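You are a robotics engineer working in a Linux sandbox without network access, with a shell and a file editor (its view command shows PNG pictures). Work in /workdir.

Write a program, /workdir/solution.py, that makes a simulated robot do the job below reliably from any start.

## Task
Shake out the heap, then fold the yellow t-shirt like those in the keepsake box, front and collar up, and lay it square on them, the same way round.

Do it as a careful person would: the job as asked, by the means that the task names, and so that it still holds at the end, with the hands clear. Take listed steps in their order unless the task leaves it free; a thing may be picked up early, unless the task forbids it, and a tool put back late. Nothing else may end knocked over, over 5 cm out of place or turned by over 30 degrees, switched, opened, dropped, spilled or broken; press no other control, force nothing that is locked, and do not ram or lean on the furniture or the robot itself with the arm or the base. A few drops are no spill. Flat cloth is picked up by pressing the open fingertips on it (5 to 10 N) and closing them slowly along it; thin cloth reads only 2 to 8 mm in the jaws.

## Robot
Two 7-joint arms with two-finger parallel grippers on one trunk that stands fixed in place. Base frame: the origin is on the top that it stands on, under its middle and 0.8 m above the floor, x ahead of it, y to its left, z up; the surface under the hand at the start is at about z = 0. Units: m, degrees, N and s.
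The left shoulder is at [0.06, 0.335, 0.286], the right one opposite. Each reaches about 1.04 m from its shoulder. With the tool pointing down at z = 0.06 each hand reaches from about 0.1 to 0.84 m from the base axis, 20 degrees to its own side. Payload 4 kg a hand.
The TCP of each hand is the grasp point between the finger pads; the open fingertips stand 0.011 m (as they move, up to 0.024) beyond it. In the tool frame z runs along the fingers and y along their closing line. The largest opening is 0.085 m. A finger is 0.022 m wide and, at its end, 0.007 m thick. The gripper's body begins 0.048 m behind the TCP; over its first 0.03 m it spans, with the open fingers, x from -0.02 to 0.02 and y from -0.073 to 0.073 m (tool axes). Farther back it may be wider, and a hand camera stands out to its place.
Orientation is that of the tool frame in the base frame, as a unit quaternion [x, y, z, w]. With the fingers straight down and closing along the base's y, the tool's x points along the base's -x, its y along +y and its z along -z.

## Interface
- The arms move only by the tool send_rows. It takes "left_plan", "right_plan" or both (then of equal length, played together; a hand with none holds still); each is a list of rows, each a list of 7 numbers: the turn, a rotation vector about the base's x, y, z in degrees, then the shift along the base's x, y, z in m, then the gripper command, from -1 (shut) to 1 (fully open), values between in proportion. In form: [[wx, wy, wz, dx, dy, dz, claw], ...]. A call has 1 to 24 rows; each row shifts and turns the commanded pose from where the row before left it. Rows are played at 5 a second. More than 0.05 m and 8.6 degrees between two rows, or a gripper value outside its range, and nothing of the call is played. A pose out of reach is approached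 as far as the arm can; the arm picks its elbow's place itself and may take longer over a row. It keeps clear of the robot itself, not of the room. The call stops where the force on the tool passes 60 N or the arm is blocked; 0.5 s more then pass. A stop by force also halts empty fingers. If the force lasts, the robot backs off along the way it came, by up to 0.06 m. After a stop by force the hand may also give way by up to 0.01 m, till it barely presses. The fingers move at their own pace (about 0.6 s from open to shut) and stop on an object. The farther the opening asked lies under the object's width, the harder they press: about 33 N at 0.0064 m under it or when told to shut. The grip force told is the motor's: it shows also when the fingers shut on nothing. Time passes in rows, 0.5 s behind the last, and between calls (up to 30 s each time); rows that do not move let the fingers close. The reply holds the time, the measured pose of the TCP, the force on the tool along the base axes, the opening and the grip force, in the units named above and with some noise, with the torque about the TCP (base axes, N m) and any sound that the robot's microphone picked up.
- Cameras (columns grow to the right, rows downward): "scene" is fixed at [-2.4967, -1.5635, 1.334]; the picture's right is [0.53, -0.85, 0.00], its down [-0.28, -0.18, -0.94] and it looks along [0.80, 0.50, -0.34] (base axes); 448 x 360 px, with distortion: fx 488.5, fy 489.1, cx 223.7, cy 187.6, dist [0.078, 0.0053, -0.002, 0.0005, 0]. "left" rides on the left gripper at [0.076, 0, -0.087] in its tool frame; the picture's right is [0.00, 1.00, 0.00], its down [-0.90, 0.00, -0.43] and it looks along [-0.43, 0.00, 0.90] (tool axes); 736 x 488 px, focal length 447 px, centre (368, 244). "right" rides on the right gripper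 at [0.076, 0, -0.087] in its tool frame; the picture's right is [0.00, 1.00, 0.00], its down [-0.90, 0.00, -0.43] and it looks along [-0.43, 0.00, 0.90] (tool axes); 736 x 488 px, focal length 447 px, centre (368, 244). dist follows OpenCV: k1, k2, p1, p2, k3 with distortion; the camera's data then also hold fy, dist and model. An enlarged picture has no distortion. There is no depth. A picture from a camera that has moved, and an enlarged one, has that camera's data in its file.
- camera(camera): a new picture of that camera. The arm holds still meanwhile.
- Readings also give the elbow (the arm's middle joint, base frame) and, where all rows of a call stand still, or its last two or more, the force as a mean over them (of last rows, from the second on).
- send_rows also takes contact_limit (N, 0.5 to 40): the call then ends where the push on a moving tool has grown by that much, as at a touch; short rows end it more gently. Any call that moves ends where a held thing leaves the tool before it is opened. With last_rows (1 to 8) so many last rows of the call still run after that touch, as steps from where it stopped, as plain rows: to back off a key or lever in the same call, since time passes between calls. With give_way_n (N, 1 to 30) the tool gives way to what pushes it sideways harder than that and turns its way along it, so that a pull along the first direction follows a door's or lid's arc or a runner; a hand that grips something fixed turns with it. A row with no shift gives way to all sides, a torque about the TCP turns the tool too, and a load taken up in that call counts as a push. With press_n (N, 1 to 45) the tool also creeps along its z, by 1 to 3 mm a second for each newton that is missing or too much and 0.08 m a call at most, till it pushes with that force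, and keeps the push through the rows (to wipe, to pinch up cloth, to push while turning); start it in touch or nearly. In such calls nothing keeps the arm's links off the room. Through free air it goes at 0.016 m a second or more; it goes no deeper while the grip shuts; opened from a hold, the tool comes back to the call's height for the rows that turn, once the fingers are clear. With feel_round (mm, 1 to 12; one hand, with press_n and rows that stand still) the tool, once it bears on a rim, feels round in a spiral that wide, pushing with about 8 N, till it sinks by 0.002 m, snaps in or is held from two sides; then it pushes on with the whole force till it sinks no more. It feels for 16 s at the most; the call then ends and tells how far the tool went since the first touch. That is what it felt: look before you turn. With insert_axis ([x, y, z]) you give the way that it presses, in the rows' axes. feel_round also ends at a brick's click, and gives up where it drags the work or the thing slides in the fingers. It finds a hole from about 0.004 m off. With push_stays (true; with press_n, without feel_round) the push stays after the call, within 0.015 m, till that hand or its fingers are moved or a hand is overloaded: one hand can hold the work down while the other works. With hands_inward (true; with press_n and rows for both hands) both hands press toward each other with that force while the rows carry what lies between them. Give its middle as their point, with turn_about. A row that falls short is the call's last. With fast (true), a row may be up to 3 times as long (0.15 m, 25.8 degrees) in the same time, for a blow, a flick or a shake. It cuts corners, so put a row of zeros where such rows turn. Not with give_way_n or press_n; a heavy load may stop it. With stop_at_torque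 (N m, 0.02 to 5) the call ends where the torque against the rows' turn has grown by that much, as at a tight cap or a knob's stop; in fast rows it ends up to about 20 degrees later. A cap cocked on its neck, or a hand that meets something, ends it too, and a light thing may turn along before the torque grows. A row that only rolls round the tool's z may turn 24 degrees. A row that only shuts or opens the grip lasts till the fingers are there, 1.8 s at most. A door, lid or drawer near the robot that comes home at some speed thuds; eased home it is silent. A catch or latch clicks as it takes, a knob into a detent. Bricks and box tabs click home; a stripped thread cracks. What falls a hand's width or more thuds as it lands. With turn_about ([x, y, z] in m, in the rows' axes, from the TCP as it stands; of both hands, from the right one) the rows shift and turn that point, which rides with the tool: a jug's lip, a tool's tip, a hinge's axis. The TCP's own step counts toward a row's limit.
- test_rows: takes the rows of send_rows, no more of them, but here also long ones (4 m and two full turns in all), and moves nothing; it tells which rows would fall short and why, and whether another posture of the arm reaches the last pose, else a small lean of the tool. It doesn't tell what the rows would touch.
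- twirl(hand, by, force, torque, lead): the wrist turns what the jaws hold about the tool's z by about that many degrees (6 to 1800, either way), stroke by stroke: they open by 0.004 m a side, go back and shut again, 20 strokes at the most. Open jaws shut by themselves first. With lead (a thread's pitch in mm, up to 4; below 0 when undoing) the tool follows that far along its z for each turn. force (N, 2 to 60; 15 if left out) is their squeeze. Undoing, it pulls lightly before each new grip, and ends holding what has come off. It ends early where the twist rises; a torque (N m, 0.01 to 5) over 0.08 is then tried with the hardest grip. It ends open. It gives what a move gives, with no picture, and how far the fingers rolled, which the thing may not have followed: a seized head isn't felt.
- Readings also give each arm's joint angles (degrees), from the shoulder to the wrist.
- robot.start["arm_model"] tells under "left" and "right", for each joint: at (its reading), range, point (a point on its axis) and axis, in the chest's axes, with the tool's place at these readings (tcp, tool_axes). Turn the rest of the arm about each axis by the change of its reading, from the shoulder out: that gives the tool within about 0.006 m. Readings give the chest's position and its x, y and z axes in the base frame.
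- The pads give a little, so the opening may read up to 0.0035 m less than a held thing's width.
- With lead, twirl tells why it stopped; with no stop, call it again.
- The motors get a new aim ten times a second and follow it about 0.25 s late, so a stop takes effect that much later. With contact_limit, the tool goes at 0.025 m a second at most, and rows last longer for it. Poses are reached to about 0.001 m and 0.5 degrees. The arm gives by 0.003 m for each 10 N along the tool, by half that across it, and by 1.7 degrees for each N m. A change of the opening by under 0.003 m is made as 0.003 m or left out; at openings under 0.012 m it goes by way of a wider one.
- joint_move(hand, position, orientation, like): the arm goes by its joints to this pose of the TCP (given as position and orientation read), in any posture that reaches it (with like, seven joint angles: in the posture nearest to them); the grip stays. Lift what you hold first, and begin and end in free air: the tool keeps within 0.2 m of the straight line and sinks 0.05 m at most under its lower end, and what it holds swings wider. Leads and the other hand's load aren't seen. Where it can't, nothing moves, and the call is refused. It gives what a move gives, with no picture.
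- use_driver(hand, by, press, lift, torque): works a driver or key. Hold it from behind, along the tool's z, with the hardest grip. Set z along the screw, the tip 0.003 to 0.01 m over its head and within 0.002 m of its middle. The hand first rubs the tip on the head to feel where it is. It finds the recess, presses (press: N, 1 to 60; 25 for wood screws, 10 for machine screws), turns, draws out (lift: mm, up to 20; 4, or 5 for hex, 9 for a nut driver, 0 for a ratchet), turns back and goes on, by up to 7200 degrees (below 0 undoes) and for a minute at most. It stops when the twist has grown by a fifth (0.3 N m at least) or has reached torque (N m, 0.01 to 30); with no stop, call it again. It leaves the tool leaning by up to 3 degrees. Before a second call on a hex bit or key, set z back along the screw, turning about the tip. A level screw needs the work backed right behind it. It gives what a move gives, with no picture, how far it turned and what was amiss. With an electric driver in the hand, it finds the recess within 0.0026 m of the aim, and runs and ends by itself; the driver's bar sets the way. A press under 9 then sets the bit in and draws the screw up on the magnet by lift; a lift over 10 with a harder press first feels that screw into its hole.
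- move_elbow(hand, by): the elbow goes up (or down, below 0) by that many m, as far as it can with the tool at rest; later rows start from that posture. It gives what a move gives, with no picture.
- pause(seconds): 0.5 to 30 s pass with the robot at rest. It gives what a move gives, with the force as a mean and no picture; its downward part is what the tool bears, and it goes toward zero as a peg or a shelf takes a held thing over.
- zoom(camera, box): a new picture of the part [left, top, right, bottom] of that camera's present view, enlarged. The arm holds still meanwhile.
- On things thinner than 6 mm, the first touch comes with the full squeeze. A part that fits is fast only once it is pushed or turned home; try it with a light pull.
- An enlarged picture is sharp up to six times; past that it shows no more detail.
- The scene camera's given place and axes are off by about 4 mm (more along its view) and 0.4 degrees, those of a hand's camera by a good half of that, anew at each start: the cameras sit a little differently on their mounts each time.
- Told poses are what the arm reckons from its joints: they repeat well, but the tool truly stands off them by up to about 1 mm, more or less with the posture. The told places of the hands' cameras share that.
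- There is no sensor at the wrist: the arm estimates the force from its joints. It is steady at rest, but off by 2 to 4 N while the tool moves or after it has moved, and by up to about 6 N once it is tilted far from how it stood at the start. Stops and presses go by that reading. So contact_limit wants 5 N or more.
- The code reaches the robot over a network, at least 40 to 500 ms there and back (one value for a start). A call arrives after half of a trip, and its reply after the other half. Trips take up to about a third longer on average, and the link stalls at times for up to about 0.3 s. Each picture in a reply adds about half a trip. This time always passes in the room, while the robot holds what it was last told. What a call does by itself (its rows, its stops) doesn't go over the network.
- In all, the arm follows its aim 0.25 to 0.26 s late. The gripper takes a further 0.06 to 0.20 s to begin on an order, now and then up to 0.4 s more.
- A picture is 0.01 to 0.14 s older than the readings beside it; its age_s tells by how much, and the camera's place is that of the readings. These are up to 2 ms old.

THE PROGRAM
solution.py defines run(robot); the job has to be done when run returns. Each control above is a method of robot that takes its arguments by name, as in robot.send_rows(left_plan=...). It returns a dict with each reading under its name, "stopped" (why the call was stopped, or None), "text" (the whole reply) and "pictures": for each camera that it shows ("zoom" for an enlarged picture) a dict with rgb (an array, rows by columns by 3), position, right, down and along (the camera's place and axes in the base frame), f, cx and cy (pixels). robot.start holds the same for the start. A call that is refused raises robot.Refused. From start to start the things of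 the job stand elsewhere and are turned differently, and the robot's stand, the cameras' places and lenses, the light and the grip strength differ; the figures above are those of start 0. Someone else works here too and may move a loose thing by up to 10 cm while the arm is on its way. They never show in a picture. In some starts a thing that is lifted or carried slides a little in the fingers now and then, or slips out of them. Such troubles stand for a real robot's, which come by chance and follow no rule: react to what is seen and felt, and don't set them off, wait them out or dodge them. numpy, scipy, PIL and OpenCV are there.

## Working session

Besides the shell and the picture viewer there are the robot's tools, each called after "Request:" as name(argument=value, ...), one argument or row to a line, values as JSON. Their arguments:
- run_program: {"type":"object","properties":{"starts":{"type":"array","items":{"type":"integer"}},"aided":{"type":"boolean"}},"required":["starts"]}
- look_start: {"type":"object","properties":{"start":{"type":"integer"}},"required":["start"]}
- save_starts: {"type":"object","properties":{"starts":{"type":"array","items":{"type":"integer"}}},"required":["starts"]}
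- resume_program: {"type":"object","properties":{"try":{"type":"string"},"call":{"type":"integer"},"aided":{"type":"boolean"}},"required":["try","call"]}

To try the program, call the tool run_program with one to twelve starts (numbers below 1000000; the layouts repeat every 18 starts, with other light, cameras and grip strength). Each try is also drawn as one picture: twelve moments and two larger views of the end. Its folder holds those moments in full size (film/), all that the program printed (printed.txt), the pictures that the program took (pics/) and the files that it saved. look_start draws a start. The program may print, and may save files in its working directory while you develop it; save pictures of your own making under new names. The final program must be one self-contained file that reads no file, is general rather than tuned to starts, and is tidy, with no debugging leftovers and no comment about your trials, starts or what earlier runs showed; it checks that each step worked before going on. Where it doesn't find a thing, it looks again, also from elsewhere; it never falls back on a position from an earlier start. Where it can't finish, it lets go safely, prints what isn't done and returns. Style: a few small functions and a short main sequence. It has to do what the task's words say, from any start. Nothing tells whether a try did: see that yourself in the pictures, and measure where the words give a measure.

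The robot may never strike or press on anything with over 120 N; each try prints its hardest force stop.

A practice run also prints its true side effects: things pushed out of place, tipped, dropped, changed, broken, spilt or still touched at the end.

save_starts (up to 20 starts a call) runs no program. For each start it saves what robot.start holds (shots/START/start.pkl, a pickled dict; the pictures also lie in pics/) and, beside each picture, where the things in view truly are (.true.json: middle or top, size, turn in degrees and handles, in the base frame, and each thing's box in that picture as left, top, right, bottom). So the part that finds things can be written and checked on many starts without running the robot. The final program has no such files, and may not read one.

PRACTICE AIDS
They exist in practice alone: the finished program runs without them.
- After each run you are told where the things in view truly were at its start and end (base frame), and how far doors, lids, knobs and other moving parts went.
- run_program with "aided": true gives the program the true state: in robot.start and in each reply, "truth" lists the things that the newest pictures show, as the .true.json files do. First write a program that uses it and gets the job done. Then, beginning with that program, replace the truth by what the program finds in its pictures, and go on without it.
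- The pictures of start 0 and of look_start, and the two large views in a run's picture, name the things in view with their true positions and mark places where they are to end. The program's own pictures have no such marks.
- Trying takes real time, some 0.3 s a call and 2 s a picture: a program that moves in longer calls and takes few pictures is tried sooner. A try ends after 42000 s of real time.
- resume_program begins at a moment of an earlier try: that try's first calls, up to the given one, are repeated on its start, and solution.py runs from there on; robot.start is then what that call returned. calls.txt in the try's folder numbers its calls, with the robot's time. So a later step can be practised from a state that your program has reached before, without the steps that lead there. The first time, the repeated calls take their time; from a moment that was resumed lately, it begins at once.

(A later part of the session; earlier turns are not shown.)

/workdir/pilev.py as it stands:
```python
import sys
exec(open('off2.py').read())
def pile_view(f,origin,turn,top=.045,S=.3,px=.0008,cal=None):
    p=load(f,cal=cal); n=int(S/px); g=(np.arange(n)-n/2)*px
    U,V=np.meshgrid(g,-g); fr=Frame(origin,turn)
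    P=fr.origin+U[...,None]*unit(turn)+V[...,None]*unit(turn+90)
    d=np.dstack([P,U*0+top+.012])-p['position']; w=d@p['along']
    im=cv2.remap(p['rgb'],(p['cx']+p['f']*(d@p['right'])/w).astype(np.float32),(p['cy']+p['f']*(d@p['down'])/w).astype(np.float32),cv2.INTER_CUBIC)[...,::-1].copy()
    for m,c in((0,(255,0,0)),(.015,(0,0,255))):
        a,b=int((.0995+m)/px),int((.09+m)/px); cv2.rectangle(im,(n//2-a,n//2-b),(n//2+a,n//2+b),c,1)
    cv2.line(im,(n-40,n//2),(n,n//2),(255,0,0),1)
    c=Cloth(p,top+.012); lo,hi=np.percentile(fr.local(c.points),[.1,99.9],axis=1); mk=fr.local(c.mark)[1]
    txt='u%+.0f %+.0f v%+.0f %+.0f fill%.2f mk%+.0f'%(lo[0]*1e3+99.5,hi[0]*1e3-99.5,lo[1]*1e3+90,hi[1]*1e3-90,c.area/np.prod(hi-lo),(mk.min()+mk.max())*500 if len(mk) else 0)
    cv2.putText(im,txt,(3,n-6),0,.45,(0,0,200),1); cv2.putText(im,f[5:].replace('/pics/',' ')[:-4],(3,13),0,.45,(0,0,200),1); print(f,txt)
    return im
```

```bash
cd /workdir; cat p1_motion.py
```

```text
"""Shake out the yellow t-shirt, fold it like those in the keepsake box and lay it on them.

All places are in the work frame: the base frame, turned half round if need be, so that the box is on
the left (+y) and the free table lies ahead (+x). A pose is [x, y, z, heading, lean x, lean y] of the
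shut fingertips: the jaws close square to the heading, and the lean tilts the fingers from straight down.
"""
import cv2
import numpy as np
from scipy.spatial.transform import Rotation

NEAR, FAR = BOTH = (1, -1)      # the arm beside the box and the other one; also the sign of their side
TIP = .0235                     # from the TCP to the shut fingertips
OPEN = .085
HELD = .001                     # the least jaw gap with cloth in it
HOME = {1: [10, 15, 0, 95, 0, 70, -10], -1: [0, -15, -160, 90, 0, 75, 0]}     # joint angles, by the way the robot faces
THIN = .009                     # the widest jaw gap on a single corner of the shirt
SPACE = .133                    # the least distance between the hands when one's camera points at the other
PATIENCE = 1300                 # no step is begun later than this many seconds


class Failed(Exception):
    """A step did not work."""


def unit(degrees):
    return np.array([np.cos(np.radians(degrees)), np.sin(np.radians(degrees))])


def bearing(v):
    return np.degrees(np.arctan2(v[1], v[0]))


def wrap(angle, period=360):
    return (angle + period / 2) % period - period / 2


def norm(v):
    return np.linalg.norm(v, axis=-1)


def pose(x, y, z, heading=0., lean=(0., 0.)):
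    return np.array([x, y, z, heading, *lean], float)


def attitude(p):
    return Rotation.from_rotvec([p[5], -p[4], 0], degrees=True) * Rotation.from_euler('xz', [180, p[3]], degrees=True)


def moved(p, up=0., back=0.):
    """The pose raised, and drawn back along the fingers."""
    return np.r_[p[:3] + [0, 0, up] - attitude(p).apply([0, 0, back]), p[3:]]


def eye_pose(eye, heading, pitch=0.):
    """The pose that has the hand's camera at eye, looking down and by pitch toward the heading."""
    p = pose(0, 0, 0, heading, unit(heading) * (25.5 + pitch))
    p[:3] = np.array(eye) - attitude(p).apply([.076, 0, -.087 - TIP])
    return p


# ---------------------------------------------------------------- the arms

class Arms:
    """Both arms and their cameras, in the work frame."""

    def __init__(self, robot):
        self.robot, self.state = robot, dict(robot.start)
        self.face(1)
        self.gap = {k: OPEN for k in BOTH}

    def face(self, ahead):
        self.ahead = ahead
        self.flip = np.array([ahead, ahead, 1.])
        self.name = {k: 'left' if k * ahead > 0 else 'right' for k in BOTH}
        self.shoulder = {k: np.array([.06 * ahead, .33 * k, .286]) for k in BOTH}

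    def read(self, k, what):
        return self.state[f'{self.name[k]}_{what}']

    def holds(self, k):
        return self.gap[k] == 0 and self.read(k, 'finger_gap') > HELD

    def pose(self, k):
        """The present pose, with the heading counted the way the wrist is wound."""
        turn = Rotation.from_matrix(np.diag(self.flip)) * Rotation.from_quat(self.read(k, 'orientation'))
        z = turn.apply([0, 0, 1])
        lean = unit(bearing(z)) * np.degrees(np.arctan2(norm(z[:2]), -z[2]))
        x = (Rotation.from_rotvec([-lean[1], lean[0], 0], degrees=True) * turn).apply([1, 0, 0])
        tip = self.flip * self.read(k, 'position') + TIP * z
        wound = bearing(tip - .33 * z - self.shoulder[k]) - self.read(k, 'joint angles')[6] * k * self.ahead
        return pose(*tip, wound + wrap(bearing(x) - wound), lean)

    def roomy(self, k, p, level_jaws=True):
        """The pose, leaned just enough to keep the wrist away from its own shoulder."""
        p, out = p.copy(), unit(bearing(p[:3] - self.shoulder[k]))
        if level_jaws:
            out = unit(p[3]) * np.sign(unit(p[3]) @ out)
        for _ in range(50):
            if norm(moved(p, back=.33)[:3] - self.shoulder[k]) < .27:
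                p[4:] -= out
        return p

    def rows(self, plans, **options):
        """Play rows of [turn, shift, jaw gap]; return why they were stopped, if they were."""
        for i in range(0, len(next(iter(plans.values()))), 24):
            args = {self.name[k] + '_plan': [[*(self.flip * r[:3]).tolist(), *(self.flip * r[3:6]).tolist(), float(2 * r[6] / OPEN - 1)]
                                             for r in plan[i:i + 24]] for k, plan in plans.items()}
            self.state.update(self.robot.send_rows(**args, **options))
            if self.state['stopped']:
                return self.state['stopped']

    def path(self, *ways, step=.045, sure=True, **options):
        """Move through the given {arm: pose}; if sure, fail unless the last is reached with all that was held."""
        now = {k: self.pose(k) for k in ways[0]}
        plans, held = {k: [] for k in now}, [k for k in BOTH if self.holds(k)]
        for goal in ways:
            change = [(norm((moved(goal[k], back=TIP) - moved(now[k], back=TIP))[:3]), goal[k] - now[k]) for k in now]
            n = int(np.ceil(max(max(far / step, (abs(d[3]) + norm(d[4:])) / 7.5, 1) for far, d in change)))
            for k in now:
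                line = [moved(p, back=TIP) for p in np.linspace(now[k], goal[k], n + 1)]
                plans[k] += [np.r_[(attitude(q) * attitude(p).inv()).as_rotvec(degrees=True), (q - p)[:3], self.gap[k]]
                             for p, q in zip(line, line[1:])]
            now = goal
        stopped = self.rows(plans, **options)
        for k in now:
            if self.read(k, 'elbow')[2] < .22:
                self.state.update(self.robot.move_elbow(hand=self.name[k], by=.15))
        if sure and not all(self.holds(k) for k in held):
            raise Failed('the shirt slipped out of a hand')
        if sure and max(norm((self.pose(k) - now[k])[:3]) for k in now) > .015:
            raise Failed(f'a move fell short ({stopped or "out of reach"})')

    def shake(self, hands, height, times=2):
        beat = np.zeros((4, 7))
        beat[0, 5], beat[2, 5] = height, -height
        self.rows({k: np.tile(beat, (times, 1)) for k in hands}, fast=True)
        if not all(self.holds(k) for k in hands):
            raise Failed('the shirt was shaken out of a hand')

    def jaws(self, hands, gap, n=5, on_top=False):
        """Bring the jaws to gap over n rows; on_top keeps the fingertips at their level meanwhile."""
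        plans = {}
        for k in hands:
            gaps = np.r_[np.linspace(self.gap[k], gap, n + 1), gap]
            rise = np.diff([tip_drop(self.pose(k), g) * on_top for g in gaps])
            rock = [1.2 * (-1) ** i * (i < n // 2 * 2) for i in range(n + 1)]       # rows that move keep their pace
            plans[k] = [np.array([0, 0, w, 0, 0, dz, g]) for w, dz, g in zip(rock, rise, gaps[1:])]
            self.gap[k] = gap
        self.rows(plans)

    def look(self, k):
        picture = dict(self.robot.camera(camera=self.name[k])['pictures'][self.name[k]])
        for key in ('position', 'right', 'down', 'along'):
            picture[key] = self.flip * picture[key]
        return picture

    def posture(self, k, angles):
        """Go to these joint angles."""
        model = self.robot.start['arm_model'][self.name[k]]
        turn, shift = Rotation.identity(), np.array(self.robot.start['chest position'])
        for point, axis, by in zip(model['point'], model['axis'], np.subtract(angles, model['at'])):
            joint = Rotation.from_rotvec(np.array(axis) / norm(axis) * by, degrees=True)
            shift, turn = shift + turn.apply(point - joint.apply(point)), turn * joint
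        tool = turn * Rotation.from_matrix(np.transpose(model['tool_axes']))
        self.state.update(self.robot.joint_move(hand=self.name[k], position=(turn.apply(model['tcp']) + shift).tolist(),
                                                orientation=tool.as_quat().tolist(), like=[float(a) for a in angles]))


def tip_drop(p, gap):
    """How far the lowest edge of the fingers lies below the pose's point at this jaw gap."""
    z = .024 - .013 * (gap / OPEN) ** 2.2 - TIP
    return -attitude(p).apply([[x, y, z] for x in (-.011, .011) for y in (-gap / 2 - .004, gap / 2 + .004)])[:, 2].min()


def hover(arms, spots, gap):
    """Bring the hands over these poses, the jaws at gap."""
    arms.gap.update({k: gap for k in spots})
    arms.path({k: np.r_[p[:2] + .3 * (arms.pose(k) - p)[:2], p[2] + .14, p[3:]] for k, p in spots.items()},
              {k: moved(p, .04) for k, p in spots.items()})


def pinch(arms, spots, least=0.):
    """Press the open fingertips on the cloth at these poses and shut them along it, until each has enough of it."""
    gap = max(arms.gap[k] for k in spots)
    for sink, share in ((.001, 1), (.0022, .8), (.003, 0)):
        arms.path(*[{k: moved(p, tip_drop(p, gap) + up) for k, p in spots.items()} for up in (.008, -sink)])
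        arms.jaws(spots, 0, 10 if least else 6, on_top=True)
        spots = {k: p for k, p in spots.items() if arms.read(k, 'finger_gap') < max(HELD, share * least)}
        if not spots:
            return
        arms.jaws(spots, gap, 4, on_top=True)
    raise Failed('the fingers did not get hold of the cloth')


def release(arms, hands, gap=.028):
    """Open a little and draw the fingers off the cloth."""
    here = {k: arms.pose(k) for k in hands}
    arms.gap.update({k: gap for k in hands})
    steps = ((0, .001), (0, .002), (0, .003), (.002, .014), (.005, .035), (.04, .08))
    arms.path(*[{k: moved(p, up, back) for k, p in here.items()} for up, back in steps], step=.03, sure=False)
```

```bash
cd /workdir; cat p2_vision.py
```

```text
# ---------------------------------------------------------------- seeing

class Frame:
    """A garment's place: u runs from the origin toward the collar, v to the left of that."""

    def __init__(self, origin, turn, width=0., length=0., top=0.):
        self.origin, self.turn = np.array(origin, float), turn
        self.width, self.length, self.top = width, length, top

    def at(self, u, v):
        return self.origin + unit(self.turn) * u + unit(self.turn + 90) * v

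    def local(self, points):
        return (points - self.origin) @ unit(self.turn), (points - self.origin) @ unit(self.turn + 90)


def colours(picture):
    """Hue, saturation and brightness."""
    smooth = cv2.GaussianBlur(picture['rgb'].astype(np.float32) / 255, (0, 0), 1.2)
    return cv2.split(cv2.cvtColor(smooth, cv2.COLOR_RGB2HSV))


def table_colour(picture):
    """The hue and saturation of the wooden top where it is well lit but does not glare."""
    hue, saturation, value = colours(picture)
    wood = (hue > 15) & (hue < 45) & (saturation > .22) & (saturation < .55) & (value > .3) & (value < .97)
    if not wood.any():
        return 32., .4
    wood &= value >= np.median(value[wood])
    return np.percentile(hue[wood], 40), np.median(saturation[wood])


def yellow(picture):
    """What is deeper and yellower than the table; pale or glaring parts go to the side that they join smoothly."""
    hue, saturation, value = colours(picture)
    wood_hue, wood_saturation = table_colour(picture)
    likely = (hue > wood_hue + 2.2 + 6.5 * saturation) & (hue < 62) & (saturation > .35) & (value > .24)
    likely &= np.where(value > .975, hue * saturation > 1.4 * wood_hue * wood_saturation, hue < wood_hue + 18)
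    sure = likely & (saturation > min(.56, .78 * np.median(np.r_[0, saturation[likely]])))
    sure = cv2.morphologyEx(sure.astype(np.uint8), cv2.MORPH_OPEN, np.ones((3, 3), np.uint8)) > 0
    glare = (hue > wood_hue + 1.5) & (hue < 62) & (saturation > .12) & (value > .85)
    sides = np.where(sure, 2, 1 - cv2.dilate((likely | glare).astype(np.uint8), np.ones((5, 5)))).astype(np.int32)
    return sure | (cv2.watershed(cv2.GaussianBlur(picture['rgb'], (0, 0), .8), sides) == 2)


def patches(mask, least=400):
    """The connected parts of a mask with their holes filled, the largest first."""
    mask = cv2.morphologyEx(mask.astype(np.uint8), cv2.MORPH_OPEN, np.ones((3, 3), np.uint8))
    outlines = sorted(cv2.findContours(mask, cv2.RETR_EXTERNAL, cv2.CHAIN_APPROX_SIMPLE)[0], key=cv2.contourArea, reverse=True)
    return [cv2.drawContours(np.zeros_like(mask), [c], 0, 1, -1) > 0 for c in outlines if cv2.contourArea(c) > least]


def rays(picture, mask):
    row, column = np.nonzero(mask)
    return (picture['along'] + np.outer((column - picture['cx']) / picture['f'], picture['right'])
            + np.outer((row - picture['cy']) / picture['f'], picture['down']))


def on_level(picture, mask, z):
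    """Where the mask's pixels lie if they are at height z."""
    d = rays(picture, mask)
    return picture['position'][:2] + d[:, :2] * (z - picture['position'][2]) / d[:, 2:]


def pixel_area(picture, z):
    return ((picture['position'][2] - z) / picture['f']) ** 2


def crossing(eyes, directions):
    """The point nearest to all these lines of sight."""
    across = [np.eye(3) - np.outer(d, d) / (d @ d) for d in directions]
    return np.linalg.solve(sum(across), sum(a @ eye for a, eye in zip(across, eyes)))


class Cloth:
    """The yellow shirt as seen from above: the points that it covers, and those of the print on its front."""

    def __init__(self, picture, z):
        hue, saturation, value = colours(picture)
        mask = yellow(picture)
        whole = next((patch for patch in patches(mask) if mask[patch].mean() > .6), np.zeros_like(mask))
        coloured = ((abs(hue - 42) > 22) | (saturation < .2)) & (value > .25)
        self.points, self.mark = on_level(picture, whole, z), on_level(picture, whole & coloured, z)
        self.cell = pixel_area(picture, z)
        self.area = self.cell * len(self.points)
        self.front_up = self.cell * len(self.mark) > 6e-4


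def extent(along, across, at, half=.004):
    """The least and greatest of 'along' among the points where 'across' is near 'at'."""
    cut = along[abs(across - at) < half]
    if not len(cut):
        raise Failed('the shirt does not have the expected shape')
    return np.array([cut.min(), cut.max()])


def straight(x, y):
    """The angle and height of the long line that most of the points lie on."""
    i, j = np.triu_indices(len(x), len(x) * 2 // 3)
    rise = (y[j] - y[i]) / (x[j] - x[i])
    height = y[i] - rise * x[i]
    best = np.minimum(abs(y - height[:, None] - np.outer(rise, x)), .004).sum(1).argmin()
    return np.degrees(np.arctan(rise[best])), height[best]


def near_edge(cloth, turn):
    """The frame on the middle of the cloth's straight edge that faces away from about this direction."""
    frame = Frame(cloth.points.mean(0), turn)
    for _ in range(2):
        u, v = frame.local(cloth.points)
        low, high = extent(v, u, np.percentile(u, 1) + .04)
        places = np.linspace(low + .02, high - .02, 25)
        angle, edge = straight(places, np.array([extent(u, v, x)[0] for x in places]))
        frame = Frame(frame.at(edge, 0), frame.turn - angle)
    u, v = frame.local(cloth.points)
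    sides = extent(v, u, .018)
    return Frame(frame.at(0, sides.mean()), frame.turn, np.ptp(sides), u.max())


def squarest_end(cloth, turns, depth):
    """Of the cloth's ends that face away from these directions, the squarest: its fill, width and direction."""
    def band(turn):
        u, v = Frame((0, 0), turn).local(cloth.points)
        v = v[u < np.percentile(u, .5) + depth]
        return cloth.cell * len(v) / (np.ptp(v) * depth), np.ptp(v), turn
    return max(map(band, turns))


def find_hem(cloth, pile, depth=.1):
    """The shirt's frame on the middle of its hem, if the hem end lies open toward the robot."""
    fill, width, turn = squarest_end(cloth, range(-40, 41, 2), depth)
    if fill < .85 or not 1.45 < width / pile.width < 1.95:
        return None
    frame = near_edge(cloth, turn)
    u, v = frame.local(cloth.points)
    sides = np.median([extent(v, u, x) for x in np.arange(.03, depth, .01)], axis=0)
    if frame.length > 1.13 * pile.length:
        return Frame(frame.at(0, sides.mean()), frame.turn, np.ptp(sides), frame.length)


def on_print(cloth, turn):
    """The frame on the middle of the print, which lies on the shirt's centre line."""
    frame = Frame((0, 0), turn)
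    return Frame(frame.at(*np.percentile(frame.local(cloth.mark), [.5, 99.5], axis=1).mean(0)), turn)


def flat_body(cloth, hem, askew):
    """The frame on the print, along the body, if the shirt lies at its full size and at most askew degrees off its hem."""
    if not cloth.front_up or hem.length < 1.22 * hem.width:
        return None
    u, v = hem.local(cloth.points)
    places = np.linspace(.11, .41, 12) * hem.length
    sides = np.array([extent(v, u, x) for x in places])
    chest = on_print(cloth, hem.turn).origin
    turn = bearing(chest - hem.at(places.mean(), sides.mean()))
    if np.ptp(sides[-1]) > .93 * hem.width and abs(turn - hem.turn) < askew:
        return Frame(chest, turn)


def inside(cloth, wish, radius=.03):
    """A point well within the cloth, near the wished one."""
    nearest = cloth.points[norm(cloth.points - wish).argmin()]
    return cloth.points[norm(cloth.points - nearest) < radius].mean(0)


def sleeve_ends(cloth, pile):
    """The ends of both sleeves of a shirt that was laid by two far corners.

    If the hem lies along the far side, these corners were the sleeves. Else they were a sleeve, which is
    nearer to the print, and a hem corner, which has the bay of the free sleeve's armpit beside it.
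    In doubt the far hand had the sleeve, as it takes the lowest end first.
    """
    points = cloth.points[::5]
    hull = cv2.convexHull(points.astype(np.float32))[:, 0]
    ends = {k: hull[np.argmax(hull @ [-.5, k])] for k in BOTH}
    aside = (hull - ends[NEAR]) @ unit(bearing(ends[FAR] - ends[NEAR]) + 90)
    free, aside = hull[aside > .09], aside[aside > .09]
    if not len(free):
        raise Failed('the shirt did not open')
    fill, width, _ = squarest_end(cloth, range(164, 197, 2), .09)
    if fill > .905 and width > 1.5 * pile.width:
        return ends

    def like_hem(k):
        if cloth.cell * len(cloth.mark) > 2e-4:
            return norm(np.median(cloth.mark, axis=0) - ends[k])
        return max(norm(points - p).min() for p in np.linspace(ends[k], free[norm(free - ends[k]).argmin()], 12))
    held = FAR if like_hem(FAR) < 1.4 * like_hem(NEAR) else NEAR
    return {held: ends[held], -held: free[np.argmax(norm(free - ends[held]) + .5 * aside)]}


def lowest_point(pictures, hook):
    """The lowest end of the shirt that hangs from hook, if it shows in these two views side by side."""
    eyes = [p['position'] for p in pictures]
    forward = np.r_[unit(bearing(eyes[1] - eyes[0]) + 90), 0]
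    forward *= np.sign((hook - eyes[0]) @ forward)
    bottoms = []
    for picture, eye in zip(pictures, eyes):
        lobes = [patch for patch in patches(yellow(picture), 1500) if patch[:20].any() and patch[40:].any()]
        if not lobes:
            return None
        d = rays(picture, np.any(lobes, axis=0))
        d *= ((hook - eye) @ forward) / (d @ forward)[:, None]
        bottoms.append(d[d[:, 2] < d[:, 2].min() + .015])
    side = np.sign(sum(2 * np.median(b[:, 0]) - b[:, 0].min() - b[:, 0].max() for b in bottoms))      # of two ends, the fuller
    return crossing(eyes, [b[side * b[:, 0] > (side * b[:, 0]).max() - .04].mean(0) for b in bottoms])


def pile_colour(picture):
    hue, saturation, value = colours(picture)
    return saturation * ((hue > 150) & (hue < 280) & (value > .25))


def find_pile(picture, z=.035):
    """The frame on the middle of the folded shirt in the box: a coloured oblong with the neck's notch at one end."""
    colour = pile_colour(picture)
    for least in (.32, .26, .2, .15, .1):
        for core in patches(colour > least, 8000):
            patch = max(patches(colour > .6 * np.median(colour[core])), key=lambda p: (p & core).sum())
            points = on_level(picture, patch, z)
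            middle, size, angle = cv2.minAreaRect(points.astype(np.float32))
            cut_off = patch[[0, -1]].any() or patch[:, [0, -1]].any()
            if cut_off or not .14 < min(size) <= max(size) < .25 or len(points) * pixel_area(picture, z) < .85 * np.prod(size):
                continue
            ends = [Frame(middle, wrap(angle + t)) for t in (0, 90, 180, 270)]
            notch = [np.dot([extent(*end.local(points), v)[1] for v in (-.04, 0, .04)], [.5, -1, .5]) for end in ends]
            if max(notch) > .003:
                collar = ends[np.argmax(notch)]
                length, width = np.ptp(collar.local(points), axis=1)
                return Frame(middle, collar.turn, width, length, z)


def free_limit(picture):
    """How far ahead the table is free."""
    hue, saturation, _ = colours(picture)
    bare = (abs(hue - table_colour(picture)[0] - 11) < 15) & (saturation > .2)
    x, y = on_level(picture, ~bare, .008).T
    counts, edges = np.histogram(x[(y > .05) & (y < .3)], np.arange(.3, .6, .005))
    taken = counts * pixel_area(picture, 0) > .4 * .25 * .005
    return edges[np.argmax(taken)] if taken.any() else edges[-1]


def roughness(picture, pile):
    """How sharply the brightness steps along lines across the plain part of the folded shirt, as it does at a crease."""
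    size = pixel_area(picture, pile.top) ** .5
    plain = cv2.distanceTransform(yellow(picture).astype(np.uint8), cv2.DIST_L2, 3) * size > .011
    light, steps = np.log(picture['rgb'][..., :2].mean(2) + 5), []
    for turn in range(0, 180, 10):
        along, across = Frame((0, 0), turn).local(np.mgrid[-20:21, -20:21].T * size)
        kernel = across * np.exp(-(across / .0016) ** 2 - (along / .012) ** 2)
        steps.append(abs(cv2.filter2D(light, -1, 2 * kernel / abs(kernel).sum()))[plain])
    u, v = pile.local(on_level(picture, plain, pile.top))
    return np.percentile(np.max(steps, axis=0)[u < .05 * (abs(v) > .068)], 99)


def fault(picture, pile):
    """What is wrong with the folded shirt on the pile, if anything."""
    cloth = Cloth(picture, pile.top + .012)
    if not cloth.front_up:
        return 'its front does not show'
    size = np.array([pile.length, pile.width]) + .008
    low, high = np.percentile(pile.local(cloth.points), [.1, 99.9], axis=1)
    beyond = np.r_[high - size / 2, -low - size / 2]
    uncovered = sum(p.sum() for p in patches(pile_colour(picture) > .22, 1500)) * pixel_area(picture, pile.top)
    if beyond.max() > .014 or beyond.min() < -.017 or uncovered > .07 * np.prod(size):
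        return 'it is not square on the pile'
    if abs(high - low - size).max() > .018 or cloth.area < .86 * np.prod(high - low):
        return 'it is not the shape of the others'
    if abs(pile.local(on_print(cloth, pile.turn).origin)[1] - (low[1] + high[1]) / 2) > .016:
        return 'its collar is not in the middle'
    if roughness(picture, pile) > .11:
        return 'it is creased'
```

```bash
cd /workdir; cat p3_steps.py
```

```text
# ---------------------------------------------------------------- getting about and finding things

def beside(arms, k):
    """A high place from where the hand can pass round the outside of its own shoulder."""
    return pose(arms.shoulder[k][0] + .24, .48 * k, .36, 0)


def by_the_box(arms, place):
    return place[1] > .36 and place[0] < arms.shoulder[NEAR][0] + .23


def leave_box(arms):
    if by_the_box(arms, arms.pose(NEAR)):
        arms.path({NEAR: beside(arms, NEAR)})


def ready(arms):
    """Take up the posture that every step begins from: elbows high, and no joint near its end."""
    leave_box(arms)
    arms.path({k: pose(arms.shoulder[k][0] + .39, .27 * k, .28, 0) for k in BOTH}, sure=False)
    for k in BOTH:
        arms.posture(k, HOME[arms.ahead])


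def turn_round(arms):
    """Swing both arms up over their shoulders to the table behind the robot."""
    arms.face(-1)
    for k in BOTH:
        for angles in ([0, 0, 0, 40, 0, 40, 0], [0, 0, -90, 30, 0, 40, 0], [0, 0, -160, 40, 0, 60, 0], HOME[-1]):
            arms.posture(k, angles)


def find_box(arms):
    """Look on both sides of the robot for the folded shirts, and turn so that they lie on the left."""
    arms.path({k: pose(.38, .33 * k, .33, 0) for k in BOTH}, {k: beside(arms, k) for k in BOTH})
    for x, y in ((0, .55), (.1, .62), (-.08, .65), (.16, .52)):
        arms.path({k: eye_pose([x, y * k, .5], 0) for k in BOTH}, sure=False)
        left, right = (find_pile(arms.look(k)) for k in BOTH)
        if left or right:
            break
    arms.path({k: beside(arms, k) for k in BOTH})
    ready(arms)
    if not (left or right):
        raise Failed('the folded shirts in the box were not found')
    pile = left or Frame(-right.origin, wrap(right.turn + 180), right.width, right.length)
    if abs(pile.turn) > 35:
        raise Failed('the collars in the box point a way that the hands cannot lay')
    if not left:
        turn_round(arms)
    return pile


def over_pile(pile, dx=0., dy=0.):
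    return eye_pose([*(pile.origin + [dx - .04, dy + .03]), .45], 0)


def measure_pile(arms, pile):
    """The pile's present place and height, from two views."""
    arms.path({NEAR: beside(arms, NEAR)})
    eyes, seen = [], []
    for offset in ((0, .08), (0, -.04), (.09, 0), (.09, .12), (-.06, .14), (-.06, .02)):
        arms.path({NEAR: over_pile(pile, *offset)}, sure=False)
        picture = arms.look(NEAR)
        found = find_pile(picture)
        if found:
            eyes.append(picture['position'])
            seen.append(found)
        if len(seen) == 2:
            break
    arms.path({NEAR: beside(arms, NEAR)})
    if len(seen) < 2:
        raise Failed('the folded shirts in the box are no longer in view')
    rim = crossing(eyes, [np.r_[s.origin, s.top] - eye for s, eye in zip(seen, eyes)])
    return Frame(rim[:2], *np.mean([[s.turn, s.width, s.length] for s in seen], axis=0), rim[2] + .012)


def overview(arms, y=.07):
    """Take the hands out of the way and look down on the work area."""
    arms.gap = {k: OPEN for k in BOTH}
    leave_box(arms)
    arms.path({FAR: eye_pose([.26, y, .62], 90), NEAR: pose(arms.shoulder[NEAR][0] + .36, .46, .23, 0)})
    picture = arms.look(FAR)
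    ready(arms)
    return picture


def find_shirt(arms, pile):
    """The yellow shirt, wherever it lies: in the work area, on the box, or out on the far side."""
    least = .4 * pile.width * pile.length
    cloth = Cloth(overview(arms), .006)
    if cloth.area < least or cloth.points[:, 1].max() > .4:
        arms.path({NEAR: beside(arms, NEAR)}, {NEAR: over_pile(pile, .03, -.03)})
        cloth = max(cloth, Cloth(arms.look(NEAR), .05), key=lambda c: c.area)
        ready(arms)
    if cloth.area < least:
        cloth = Cloth(overview(arms, -.12), .006)
    if cloth.area < least:
        raise Failed('the yellow shirt was not found')
    return cloth


def carry(arms, hands, way, step=.03, **options):
    """Take both hands through the places of the way; hands(*place) gives their poses."""
    arms.path(*[hands(*place) for place in way], step=step, **options)


def put_down(arms):
    """Bring both hands back to the work area, and trail out on the table whatever is still held."""
    keeper = next((k for k in BOTH if arms.holds(k)), None)
    release(arms, [k for k in BOTH if k != keeper], .05)
    for k in sorted(BOTH, key=lambda k: (k == keeper, k)):
        here = arms.pose(k)
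        way = [moved(here, max(0, (.39 if k == keeper else .3) - here[2]))]
        if by_the_box(arms, here):
            way.append(np.r_[arms.shoulder[NEAR][0] + .25, .45, .39, here[3:]])
        way.append(pose(.28, .07 - .12 * k, .39, 0) if k == keeper else pose(.34, .42 * k, .3, 0))
        arms.path(*[{k: arms.roomy(k, p, False)} for p in way], sure=False)
    if keeper:
        arms.path({keeper: arms.roomy(keeper, pose(.26, .07 + .12 * keeper, .04, 0), False)}, sure=False)
        release(arms, [keeper], .05)


# ---------------------------------------------------------------- shaking out

def hook(arms, k, z):
    """Where one hand holds up the shirt for the other."""
    return arms.roomy(k, pose(.305, .03 - .02 * k, z, -75 * k, unit(-75 * k) * 60), False)


def side_view(k, x, y=.197):
    return pose(x, .03 + y * k, .25, -90 * k, (0, -90 * k))


def abreast(arms, span, heading, inward, y):
    """The poses of both hands holding the shirt stretched between them."""
    def hands(x, z, back=0., slack=0.):
        return {k: arms.roomy(k, pose(x, y + k * (span - slack) / 2, z, -heading * k, (-back, -inward * k)), False) for k in BOTH}
    return hands


def lay(arms, hands, start, drop, way, back=0., slack=0.):
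    """Lower the hanging shirt at start while drawing it away from the robot (way 1) or toward it (-1), and let go."""
    end = start + way * (drop - .02)
    carry(arms, hands, [(start, drop + .012), (end - way * .55 * drop, .6 * drop - .018),
                        (end - way * .03, .042, back, slack), (end, .017, back, slack)], .035)
    release(arms, BOTH)


def handhold(cloth, pile, limit):
    """Where to pick the shirt up: by the wearer's right shoulder, if that can be told, it comes to lie front up."""
    wish = cloth.points.mean(0) + [.05, 0]
    if cloth.front_up:
        wish = cloth.mark.mean(0) + [.07, .07]
    elif cloth.area > 2.8 * pile.width * pile.length:
        wish += [.05, -.13]
    return inside(cloth, np.minimum(wish, [limit - .1, 1]))


def lift(arms, spot):
    """Pick the shirt up at this spot with the near hand."""
    above = arms.roomy(NEAR, pose(*spot, .06, bearing(spot - arms.shoulder[NEAR][:2])))
    if by_the_box(arms, spot):
        arms.path({NEAR: beside(arms, NEAR)})
    arms.path({FAR: side_view(FAR, .45, max(.197, .25 - spot[1]))})
    hover(arms, {NEAR: above}, .05)
    arms.path({NEAR: moved(above, tip_drop(above, .05) - .062)}, contact_limit=8, sure=False)
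    pinch(arms, {NEAR: moved(arms.pose(NEAR), -tip_drop(above, .05))})
    way = [above + [.04, 0, .1, 0, 0, 0]]
    if by_the_box(arms, spot):
        way = [moved(above, .32), beside(arms, NEAR) + [.01, -.02, .11, 0, 35, 15]]
    arms.path(*[{NEAR: p} for p in way + [hook(arms, NEAR, .53)]])


def take_lowest(arms, k):
    """Shake the hanging shirt and take its lowest end with the free hand k; return how far apart the hands then are."""
    for height in (.53, .44, .61, .53):
        arms.gap[k] = OPEN
        arms.path({k: side_view(k, .45), -k: hook(arms, -k, height)})
        arms.shake([-k], .09)
        pictures = []
        for x in (.45, .32):
            arms.path({k: side_view(k, x)})
            pictures.append(arms.look(k))
        end = lowest_point(pictures, arms.pose(-k)[:3])
        if end is None or norm((end - arms.pose(-k)[:3])[:2]) > .14 or not .12 < height - end[2] < .48:
            continue
        holder = moved(arms.pose(-k), .22 - end[2])
        grasp = arms.roomy(k, pose(end[0], end[1] - .02 * k, .228, -90 * k, (0, -90 * k)), False)
        arms.path({k: moved(grasp, back=.12), -k: holder}, {k: grasp, -k: holder})
        arms.jaws([k], 0, 4)
        if arms.holds(k):
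            return norm((arms.pose(NEAR) - arms.pose(FAR))[:3])
    raise Failed('the lowest end of the shirt was not caught')


def open_by_corners(arms, pile, limit):
    """Pass the shirt from hand to hand by its lowest end till it is held by opposite corners, and lay it out."""
    for passes, k in enumerate((FAR, NEAR) * 3):
        span = take_lowest(arms, k)
        if passes and span > 1.76 * pile.length and max(arms.read(hand, 'finger_gap') for hand in BOTH) < THIN:
            hands = abreast(arms, span - .035, 60, 50, .06)
            start = min(limit - .07, .41)
            arms.path(hands(start - .04, .345))
            return lay(arms, hands, start, .2, -1)
        arms.path(abreast(arms, .6 * span - .03, 60, 50, .03)(.3, .405))
        arms.jaws([-k], OPEN, 2)
    raise Failed('the shirt stayed tangled')


def open_by_sleeves(arms, cloth, pile, limit):
    """Lift the shirt by both sleeves, shake it and lay it with the hem toward the robot."""
    spots = {}
    for k, end in sleeve_ends(cloth, pile).items():
        inward = bearing(inside(cloth, end, .04) - end)
        spot = inside(cloth, np.minimum(end + .013 * unit(inward), [limit - .042, 1]), .009)
        spots[k] = arms.roomy(k, pose(*spot, 0, wrap(inward + 70 * k, 180) - 70 * k))
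    hover(arms, spots, .04)
    pinch(arms, spots)
    hands = abreast(arms, norm((spots[NEAR] - spots[FAR])[:2]) - .027, 90, 35, .06)
    arms.path({k: moved(p, .1) for k, p in spots.items()}, hands(.28, .4, 0, .1))
    arms.shake(BOTH, .08)
    arms.path(hands(.28, .4))
    arms.shake(BOTH, .07, 1)
    lay(arms, hands, min(limit - .33, .17), .25, 1, 20, .07)


def shake_out(arms, cloth, pile, limit):
    lift(arms, handhold(cloth, pile, limit))
    open_by_corners(arms, pile, limit)
    open_by_sleeves(arms, find_shirt(arms, pile), pile, limit)


def lay_by_hem(arms, cloth, shirt, limit):
    """Lift the shirt by both hem corners, shake it and draw it out flat with the collar far."""
    inset = shirt.width / 2 - .036
    u, v = shirt.local(cloth.points)
    spots = {k: arms.roomy(k, pose(*shirt.at(extent(u, v, k * inset)[0] + .017, k * inset), 0, shirt.turn, -10 * unit(shirt.turn)))
             for k in BOTH}
    hover(arms, spots, .03)
    pinch(arms, spots)
    end = np.clip(limit - .36, .09, .135)

    def hands(x, z, lean):
        return {k: arms.roomy(k, pose(x, .045 + k * (inset + .006), z, 0, (lean, 0))) for k in BOTH}
    carry(arms, hands, [(end + .1, .13, -10), (.38, .42, 30)], .045)
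    arms.shake(BOTH, .09)
    carry(arms, hands, [(end + .37, .365, 15)], .03)
    carry(arms, hands, [(end + .33, .32, 10), (end + .19, .19, 0), (end + .05, .052, -10), (end + .02, .016, -13), (end, .008, -15)])
    release(arms, BOTH)


# ---------------------------------------------------------------- folding

def fold_in_half(arms, cloth, body, pile, limit):
    """Lift the flat shirt at both side seams and lay it down again with its lower half underneath."""
    u, v = body.local(cloth.points)
    fold = u.max() - pile.length - .003
    sides = extent(v, u, fold - .03)
    source = Frame(body.at(fold, sides.mean()), body.turn)
    target = Frame([min(limit - .215, .28), .06 if arms.ahead > 0 else .16], 0)

    def hands(frame, u, z, pull=.005):
        inset = np.ptp(sides) / 2 - .018 + pull
        return {k: arms.roomy(k, pose(*frame.at(u, k * inset), z, frame.turn - 90 * k), False) for k in BOTH}
    hover(arms, hands(source, 0, 0, 0), .03)
    pinch(arms, hands(source, 0, 0, 0))
    carry(arms, hands, [(source, .02, .027), (source, .07, .1), (source, .12, .215), (target, .17, .215)], .035)
    carry(arms, hands, [(target, .17, .197), (target, .145, .162), (target, .05, .052), (target, .015, .023), (target, 0, .009)], .035)
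    release(arms, BOTH)


def take_side_fold(arms, cloth, pile, shoulder):
    """Pinch up the line of the far side fold through all layers; the shoulder ends that far beyond the print.

    Return the frame between the hands, and how far its middle lies from that of the shirt's length.
    """
    half = near_edge(cloth, 0)
    if not cloth.front_up or abs(half.length - pile.length - .005) > .02 or half.width < 1.5 * pile.width:
        raise Failed('the shirt did not fold in half neatly')
    chest, middle = half.local(on_print(cloth, half.turn).origin)
    line = middle + .002 - pile.width / 2
    low, high = extent(*half.local(cloth.points), line) + [.021, -.021]
    if high < low + SPACE - .007:
        raise Failed('the shirt folded in half askew')
    ends = np.array([low, max(low + SPACE, min(high, chest + shoulder - .009))])
    spots = {k: pose(*half.at(end, line), 0, half.turn, (6 * k - 2) * unit(half.turn)) for k, end in zip(BOTH, ends)}
    hover(arms, spots, .05)
    pinch(arms, spots, .0048)
    return Frame(half.at(ends.mean(), line), half.turn, length=np.ptp(ends)), ends.mean() - half.length / 2


def lay_on_pile(arms, ridge, offset, pile):
    """Carry the shirt round to the pile and lay it there in an S, which folds both sides under."""
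    edge, span, column = pile.width / 2, ridge.length + .004, arms.shoulder[NEAR][:2]

    def hands(at, z, turn, toward, lean, tilt=0.):
        near = pose(*(at - unit(turn) * span / 2), z + tilt, turn, unit(turn) * 8)
        while norm(moved(near, back=.33)[:3] - arms.shoulder[NEAR]) < .275:
            near += [*(.00013 * unit(turn)), 0, 0, *unit(turn)]
        far = pose(*(at + unit(turn) * span / 2 - unit(toward) * .004 * np.sin(np.radians(lean))), z, turn, unit(toward) * lean)
        return {NEAR: near, FAR: far}

    def over(v, z, toward, lean, u=0., tilt=0., twist=0.):
        far = pile.at(offset + u + span / 2, v) - column
        clear = bearing(far) + np.degrees(np.arcsin(min(.95, .128 / norm(far))))       # the far hand passes the near arm's column
        return pile.at(offset - .001 + u, v), pile.top + z, pile.turn + twist, max(toward, clear * (z < .3)), lean, tilt
    carry(arms, hands, [(ridge.at(0, .012), .027, ridge.turn, 180, 8), (ridge.at(0, .03), .33, ridge.turn, 130, 30)], .025)
    carry(arms, hands, [(column + [.27, -.05], .385, 0, 100, 60), (column + [.19, .15], .385, 0, 102, 75),
                        over(-.01, .337, 112, 75, .1), over(-.064, .313, 122, 75)], .045)
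    arms.robot.pause(seconds=2)
    carry(arms, hands, [over(-.046, .282, 120, 76, .006, .01), over(edge + .01, edge + .05, 108, 85, .008, .018)], .012)
    carry(arms, hands, [over(edge - .015, edge + .045, 110, 82, .008, .018), over(.037, .103, 114, 76, .005, .01),
                        over(-.024, .042, 122, 62, twist=1), over(.034 - edge, .025, 128, 55, twist=2),
                        over(.023 - edge, .015, 130, 52, twist=2)], .015, sure=False)
    release(arms, BOTH)
    arms.gap = {k: OPEN for k in BOTH}
    arms.path({FAR: pose(column[0] + .26, .15, .25, 0, (0, 30)), NEAR: over_pile(pile)}, sure=False)


def fold(arms, cloth, body, pile, limit):
    """Fold the flat shirt and lay it on the pile; return what is wrong with it there, if anything."""
    shoulder = np.mean([extent(*body.local(cloth.points), k * pile.width / 2)[1] for k in BOTH])
    fold_in_half(arms, cloth, body, pile, limit)
    pile = measure_pile(arms, pile)
    lay_on_pile(arms, *take_side_fold(arms, find_shirt(arms, pile), pile, shoulder), pile)
    return fault(arms.look(NEAR), pile)


# ---------------------------------------------------------------- the job

def work(arms, pile):
    """Look at the shirt and do what it needs next, till it lies neatly on the pile."""
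    limit = free_limit(overview(arms))
    hem_lays = None
    while arms.state['t'] < PATIENCE:
        try:
            cloth = find_shirt(arms, pile)
            hem = None if hem_lays is None else find_hem(cloth, pile)
            body = hem and hem_lays and flat_body(cloth, hem, 2.3 + 2.2 * hem_lays)
            if body:
                hem_lays = 0
                amiss = fold(arms, cloth, body, pile, limit)
                if not amiss or arms.state['t'] > PATIENCE / 2:
                    return amiss
                print('Doing it again, because', amiss)
            elif hem and hem_lays < (3 if cloth.front_up else 1):
                hem_lays += 1
                lay_by_hem(arms, cloth, hem, limit)
            else:
                hem_lays = 0
                shake_out(arms, cloth, pile, limit)
        except Failed as why:
            print('Trying again, because', why)
            put_down(arms)
    return 'it would not lie flat and fold neatly'


def run(robot):
    arms = Arms(robot)
    try:
        amiss = work(arms, find_box(arms))
    except (Failed, robot.Refused) as why:
        amiss = why
        put_down(arms)
    print(f'Not done: the yellow t-shirt is not neatly folded on the pile, because {amiss}.' if amiss
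          else 'The yellow t-shirt lies folded on the pile.')
```

```bash
cd /workdir; python3 lays.py '035*'; ls; ls tries | tail -14
```

```text
runs/035_start252/pics/137_left.png u-28 +2 v-10 +4 fill0.81 mk-41
    +v [71, 84, 89, 95] -v [-97, -99, -100] rough 0.08 it is not square on the pile
runs/035_start253/pics/148_right.png u-5 -4 v+4 +6 fill0.90 mk-3
    +v [82, 89, 96, 91] -v [-84, -83, -84] rough 0.07 None
runs/035_start254/pics/241_right.png u-8 -3 v+10 -0 fill0.91 mk+0
    +v [79, 83, 90, 85] -v [-76, -78, -80] rough 0.06 None
runs/035_start255/pics/146_right.png u+3 -0 v-0 +8 fill0.92 mk+1
    +v [86, 91, 94, 99] -v [-80, -83, -90] rough 0.06 None
runs/035_start256/pics/140_left.png u-0 +3 v+10 +17 fill0.94 mk+3
    +v [100, 101, 106, 105] -v [-78, -79, -79] rough 0.08 it is not square on the pile
runs/035_start258/pics/139_left.png u+4 +7 v+2 -3 fill0.91 mk-5
    +v [72, 80, 88, 86] -v [-85, -86, -84] rough 0.09 None
runs/035_start260/pics/139_left.png u-17 +1 v-6 -9 fill0.85 mk+23
    +v [65, 69, 75, 81] -v [-95, -94, -91] rough 0.04 it is not square on the pile
runs/035_start266/pics/147_right.png u+2 +2 v+3 +3 fill0.89 mk-5
    +v [80, 83, 90, 93] -v [-82, -85, -87] rough 0.06 None
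runs/035_start267/pics/146_right.png u-8 +1 v+8 +1 fill0.89 mk+3
    +v [82, 87, 90, 91] -v [-79, -80, -80] rough 0.07 None
axis.py
axis2.py
chk.py
chk35.py
crease.py
d0.py
d1.py
d2.py
dev.py
diag.py
diag2.py
diag3.py
e1.py
e10.py
e11.py
e12.py
e13.py
e14.py
e15.py
e16.py
e17.py
e18.py
e19.py
e2.py
e20.py
e3.py
e4.py
e5.py
e6.py
e7.py
e8.py
e9.py
edges.py
expo.py
finals.py
flats.py
flats2.py
gaps.py
halves.py
huestat.py
kin.py
lays.py
lg.sh
lib.py
lowchk.py
lowv.py
mk.sh
mk2.sh
mont.py
my
off.py
off2.py
p1_motion.py
p2_vision.py
p3_steps.py
pics
pilev.py
post.py
regress.py
runs
scat.py
segchk.py
shots
sidechk.py
slv.py
solution.py
ss.py
st.py
start0
sumr.sh
tops.py
view.pyls: cannot access 'tries': No such file or directory
```

View /workdir/my/a.png

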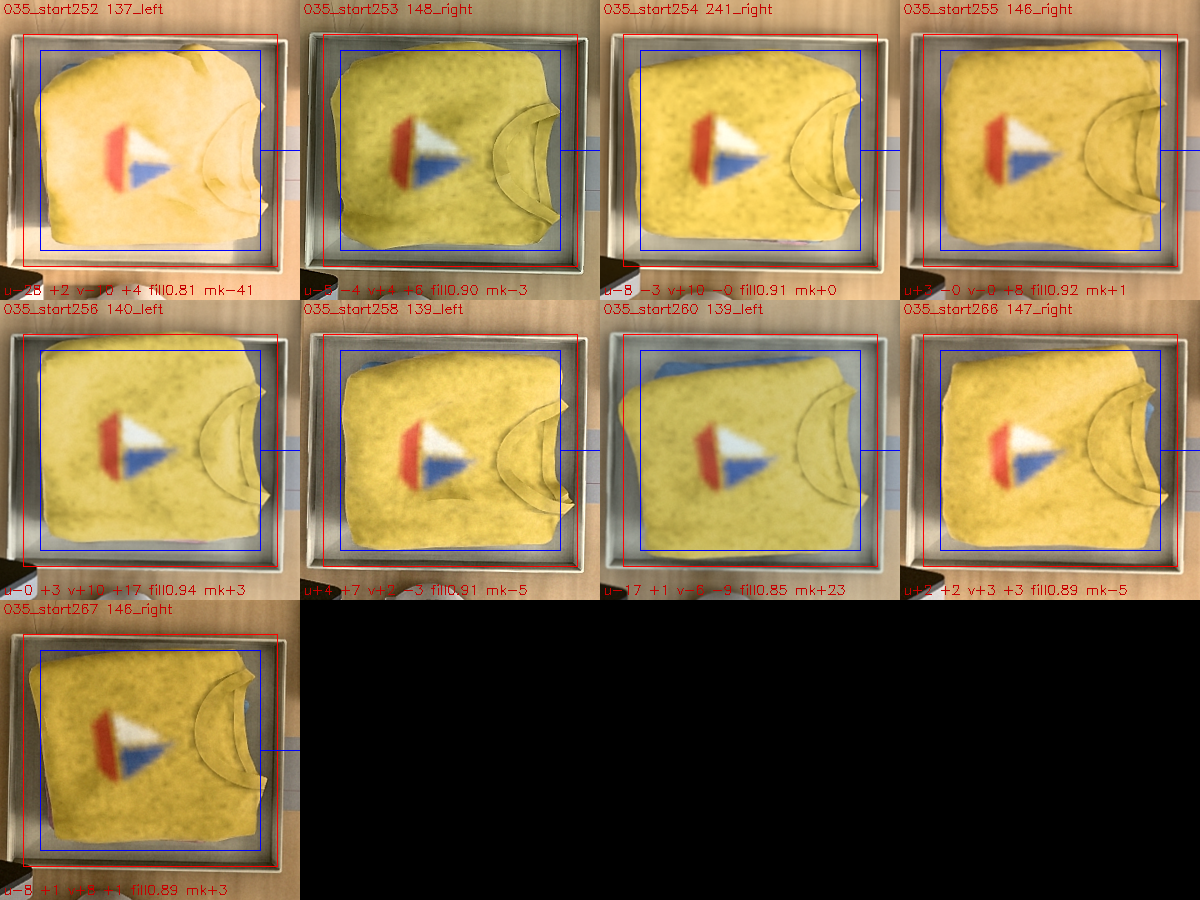

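```bash
cd /workdir; cat tops.py; python3 tops.py 035 260 259 264 269
```

```text
import sys,glob,cv2,numpy as np
# tops.py RUN width [starts]: one row of top views per start (first view left out)
w=int(sys.argv[2]); rows=[]
ds=[f'runs/{sys.argv[1]}_start{s}' for s in sys.argv[3:]] or sorted(glob.glob(f'runs/{sys.argv[1]}_start*'))
for d in ds:
    r=[]
    for f in sorted(glob.glob(d+'/top*.png'))[2:]:
        i=cv2.resize(cv2.imread(f),(w,w),interpolation=cv2.INTER_AREA); cv2.putText(i,d.split('start')[1]+':'+f[-7:-4],(2,11),0,.38,(0,0,255)); r.append(i)
    if r: rows.append(np.hstack(r[-8:]))
W=max(r.shape[1] for r in rows)
cv2.imwrite('my/a.png',np.vstack([np.pad(r,((0,0),(0,W-r.shape[1]),(0,0))) for r in rows]))
```

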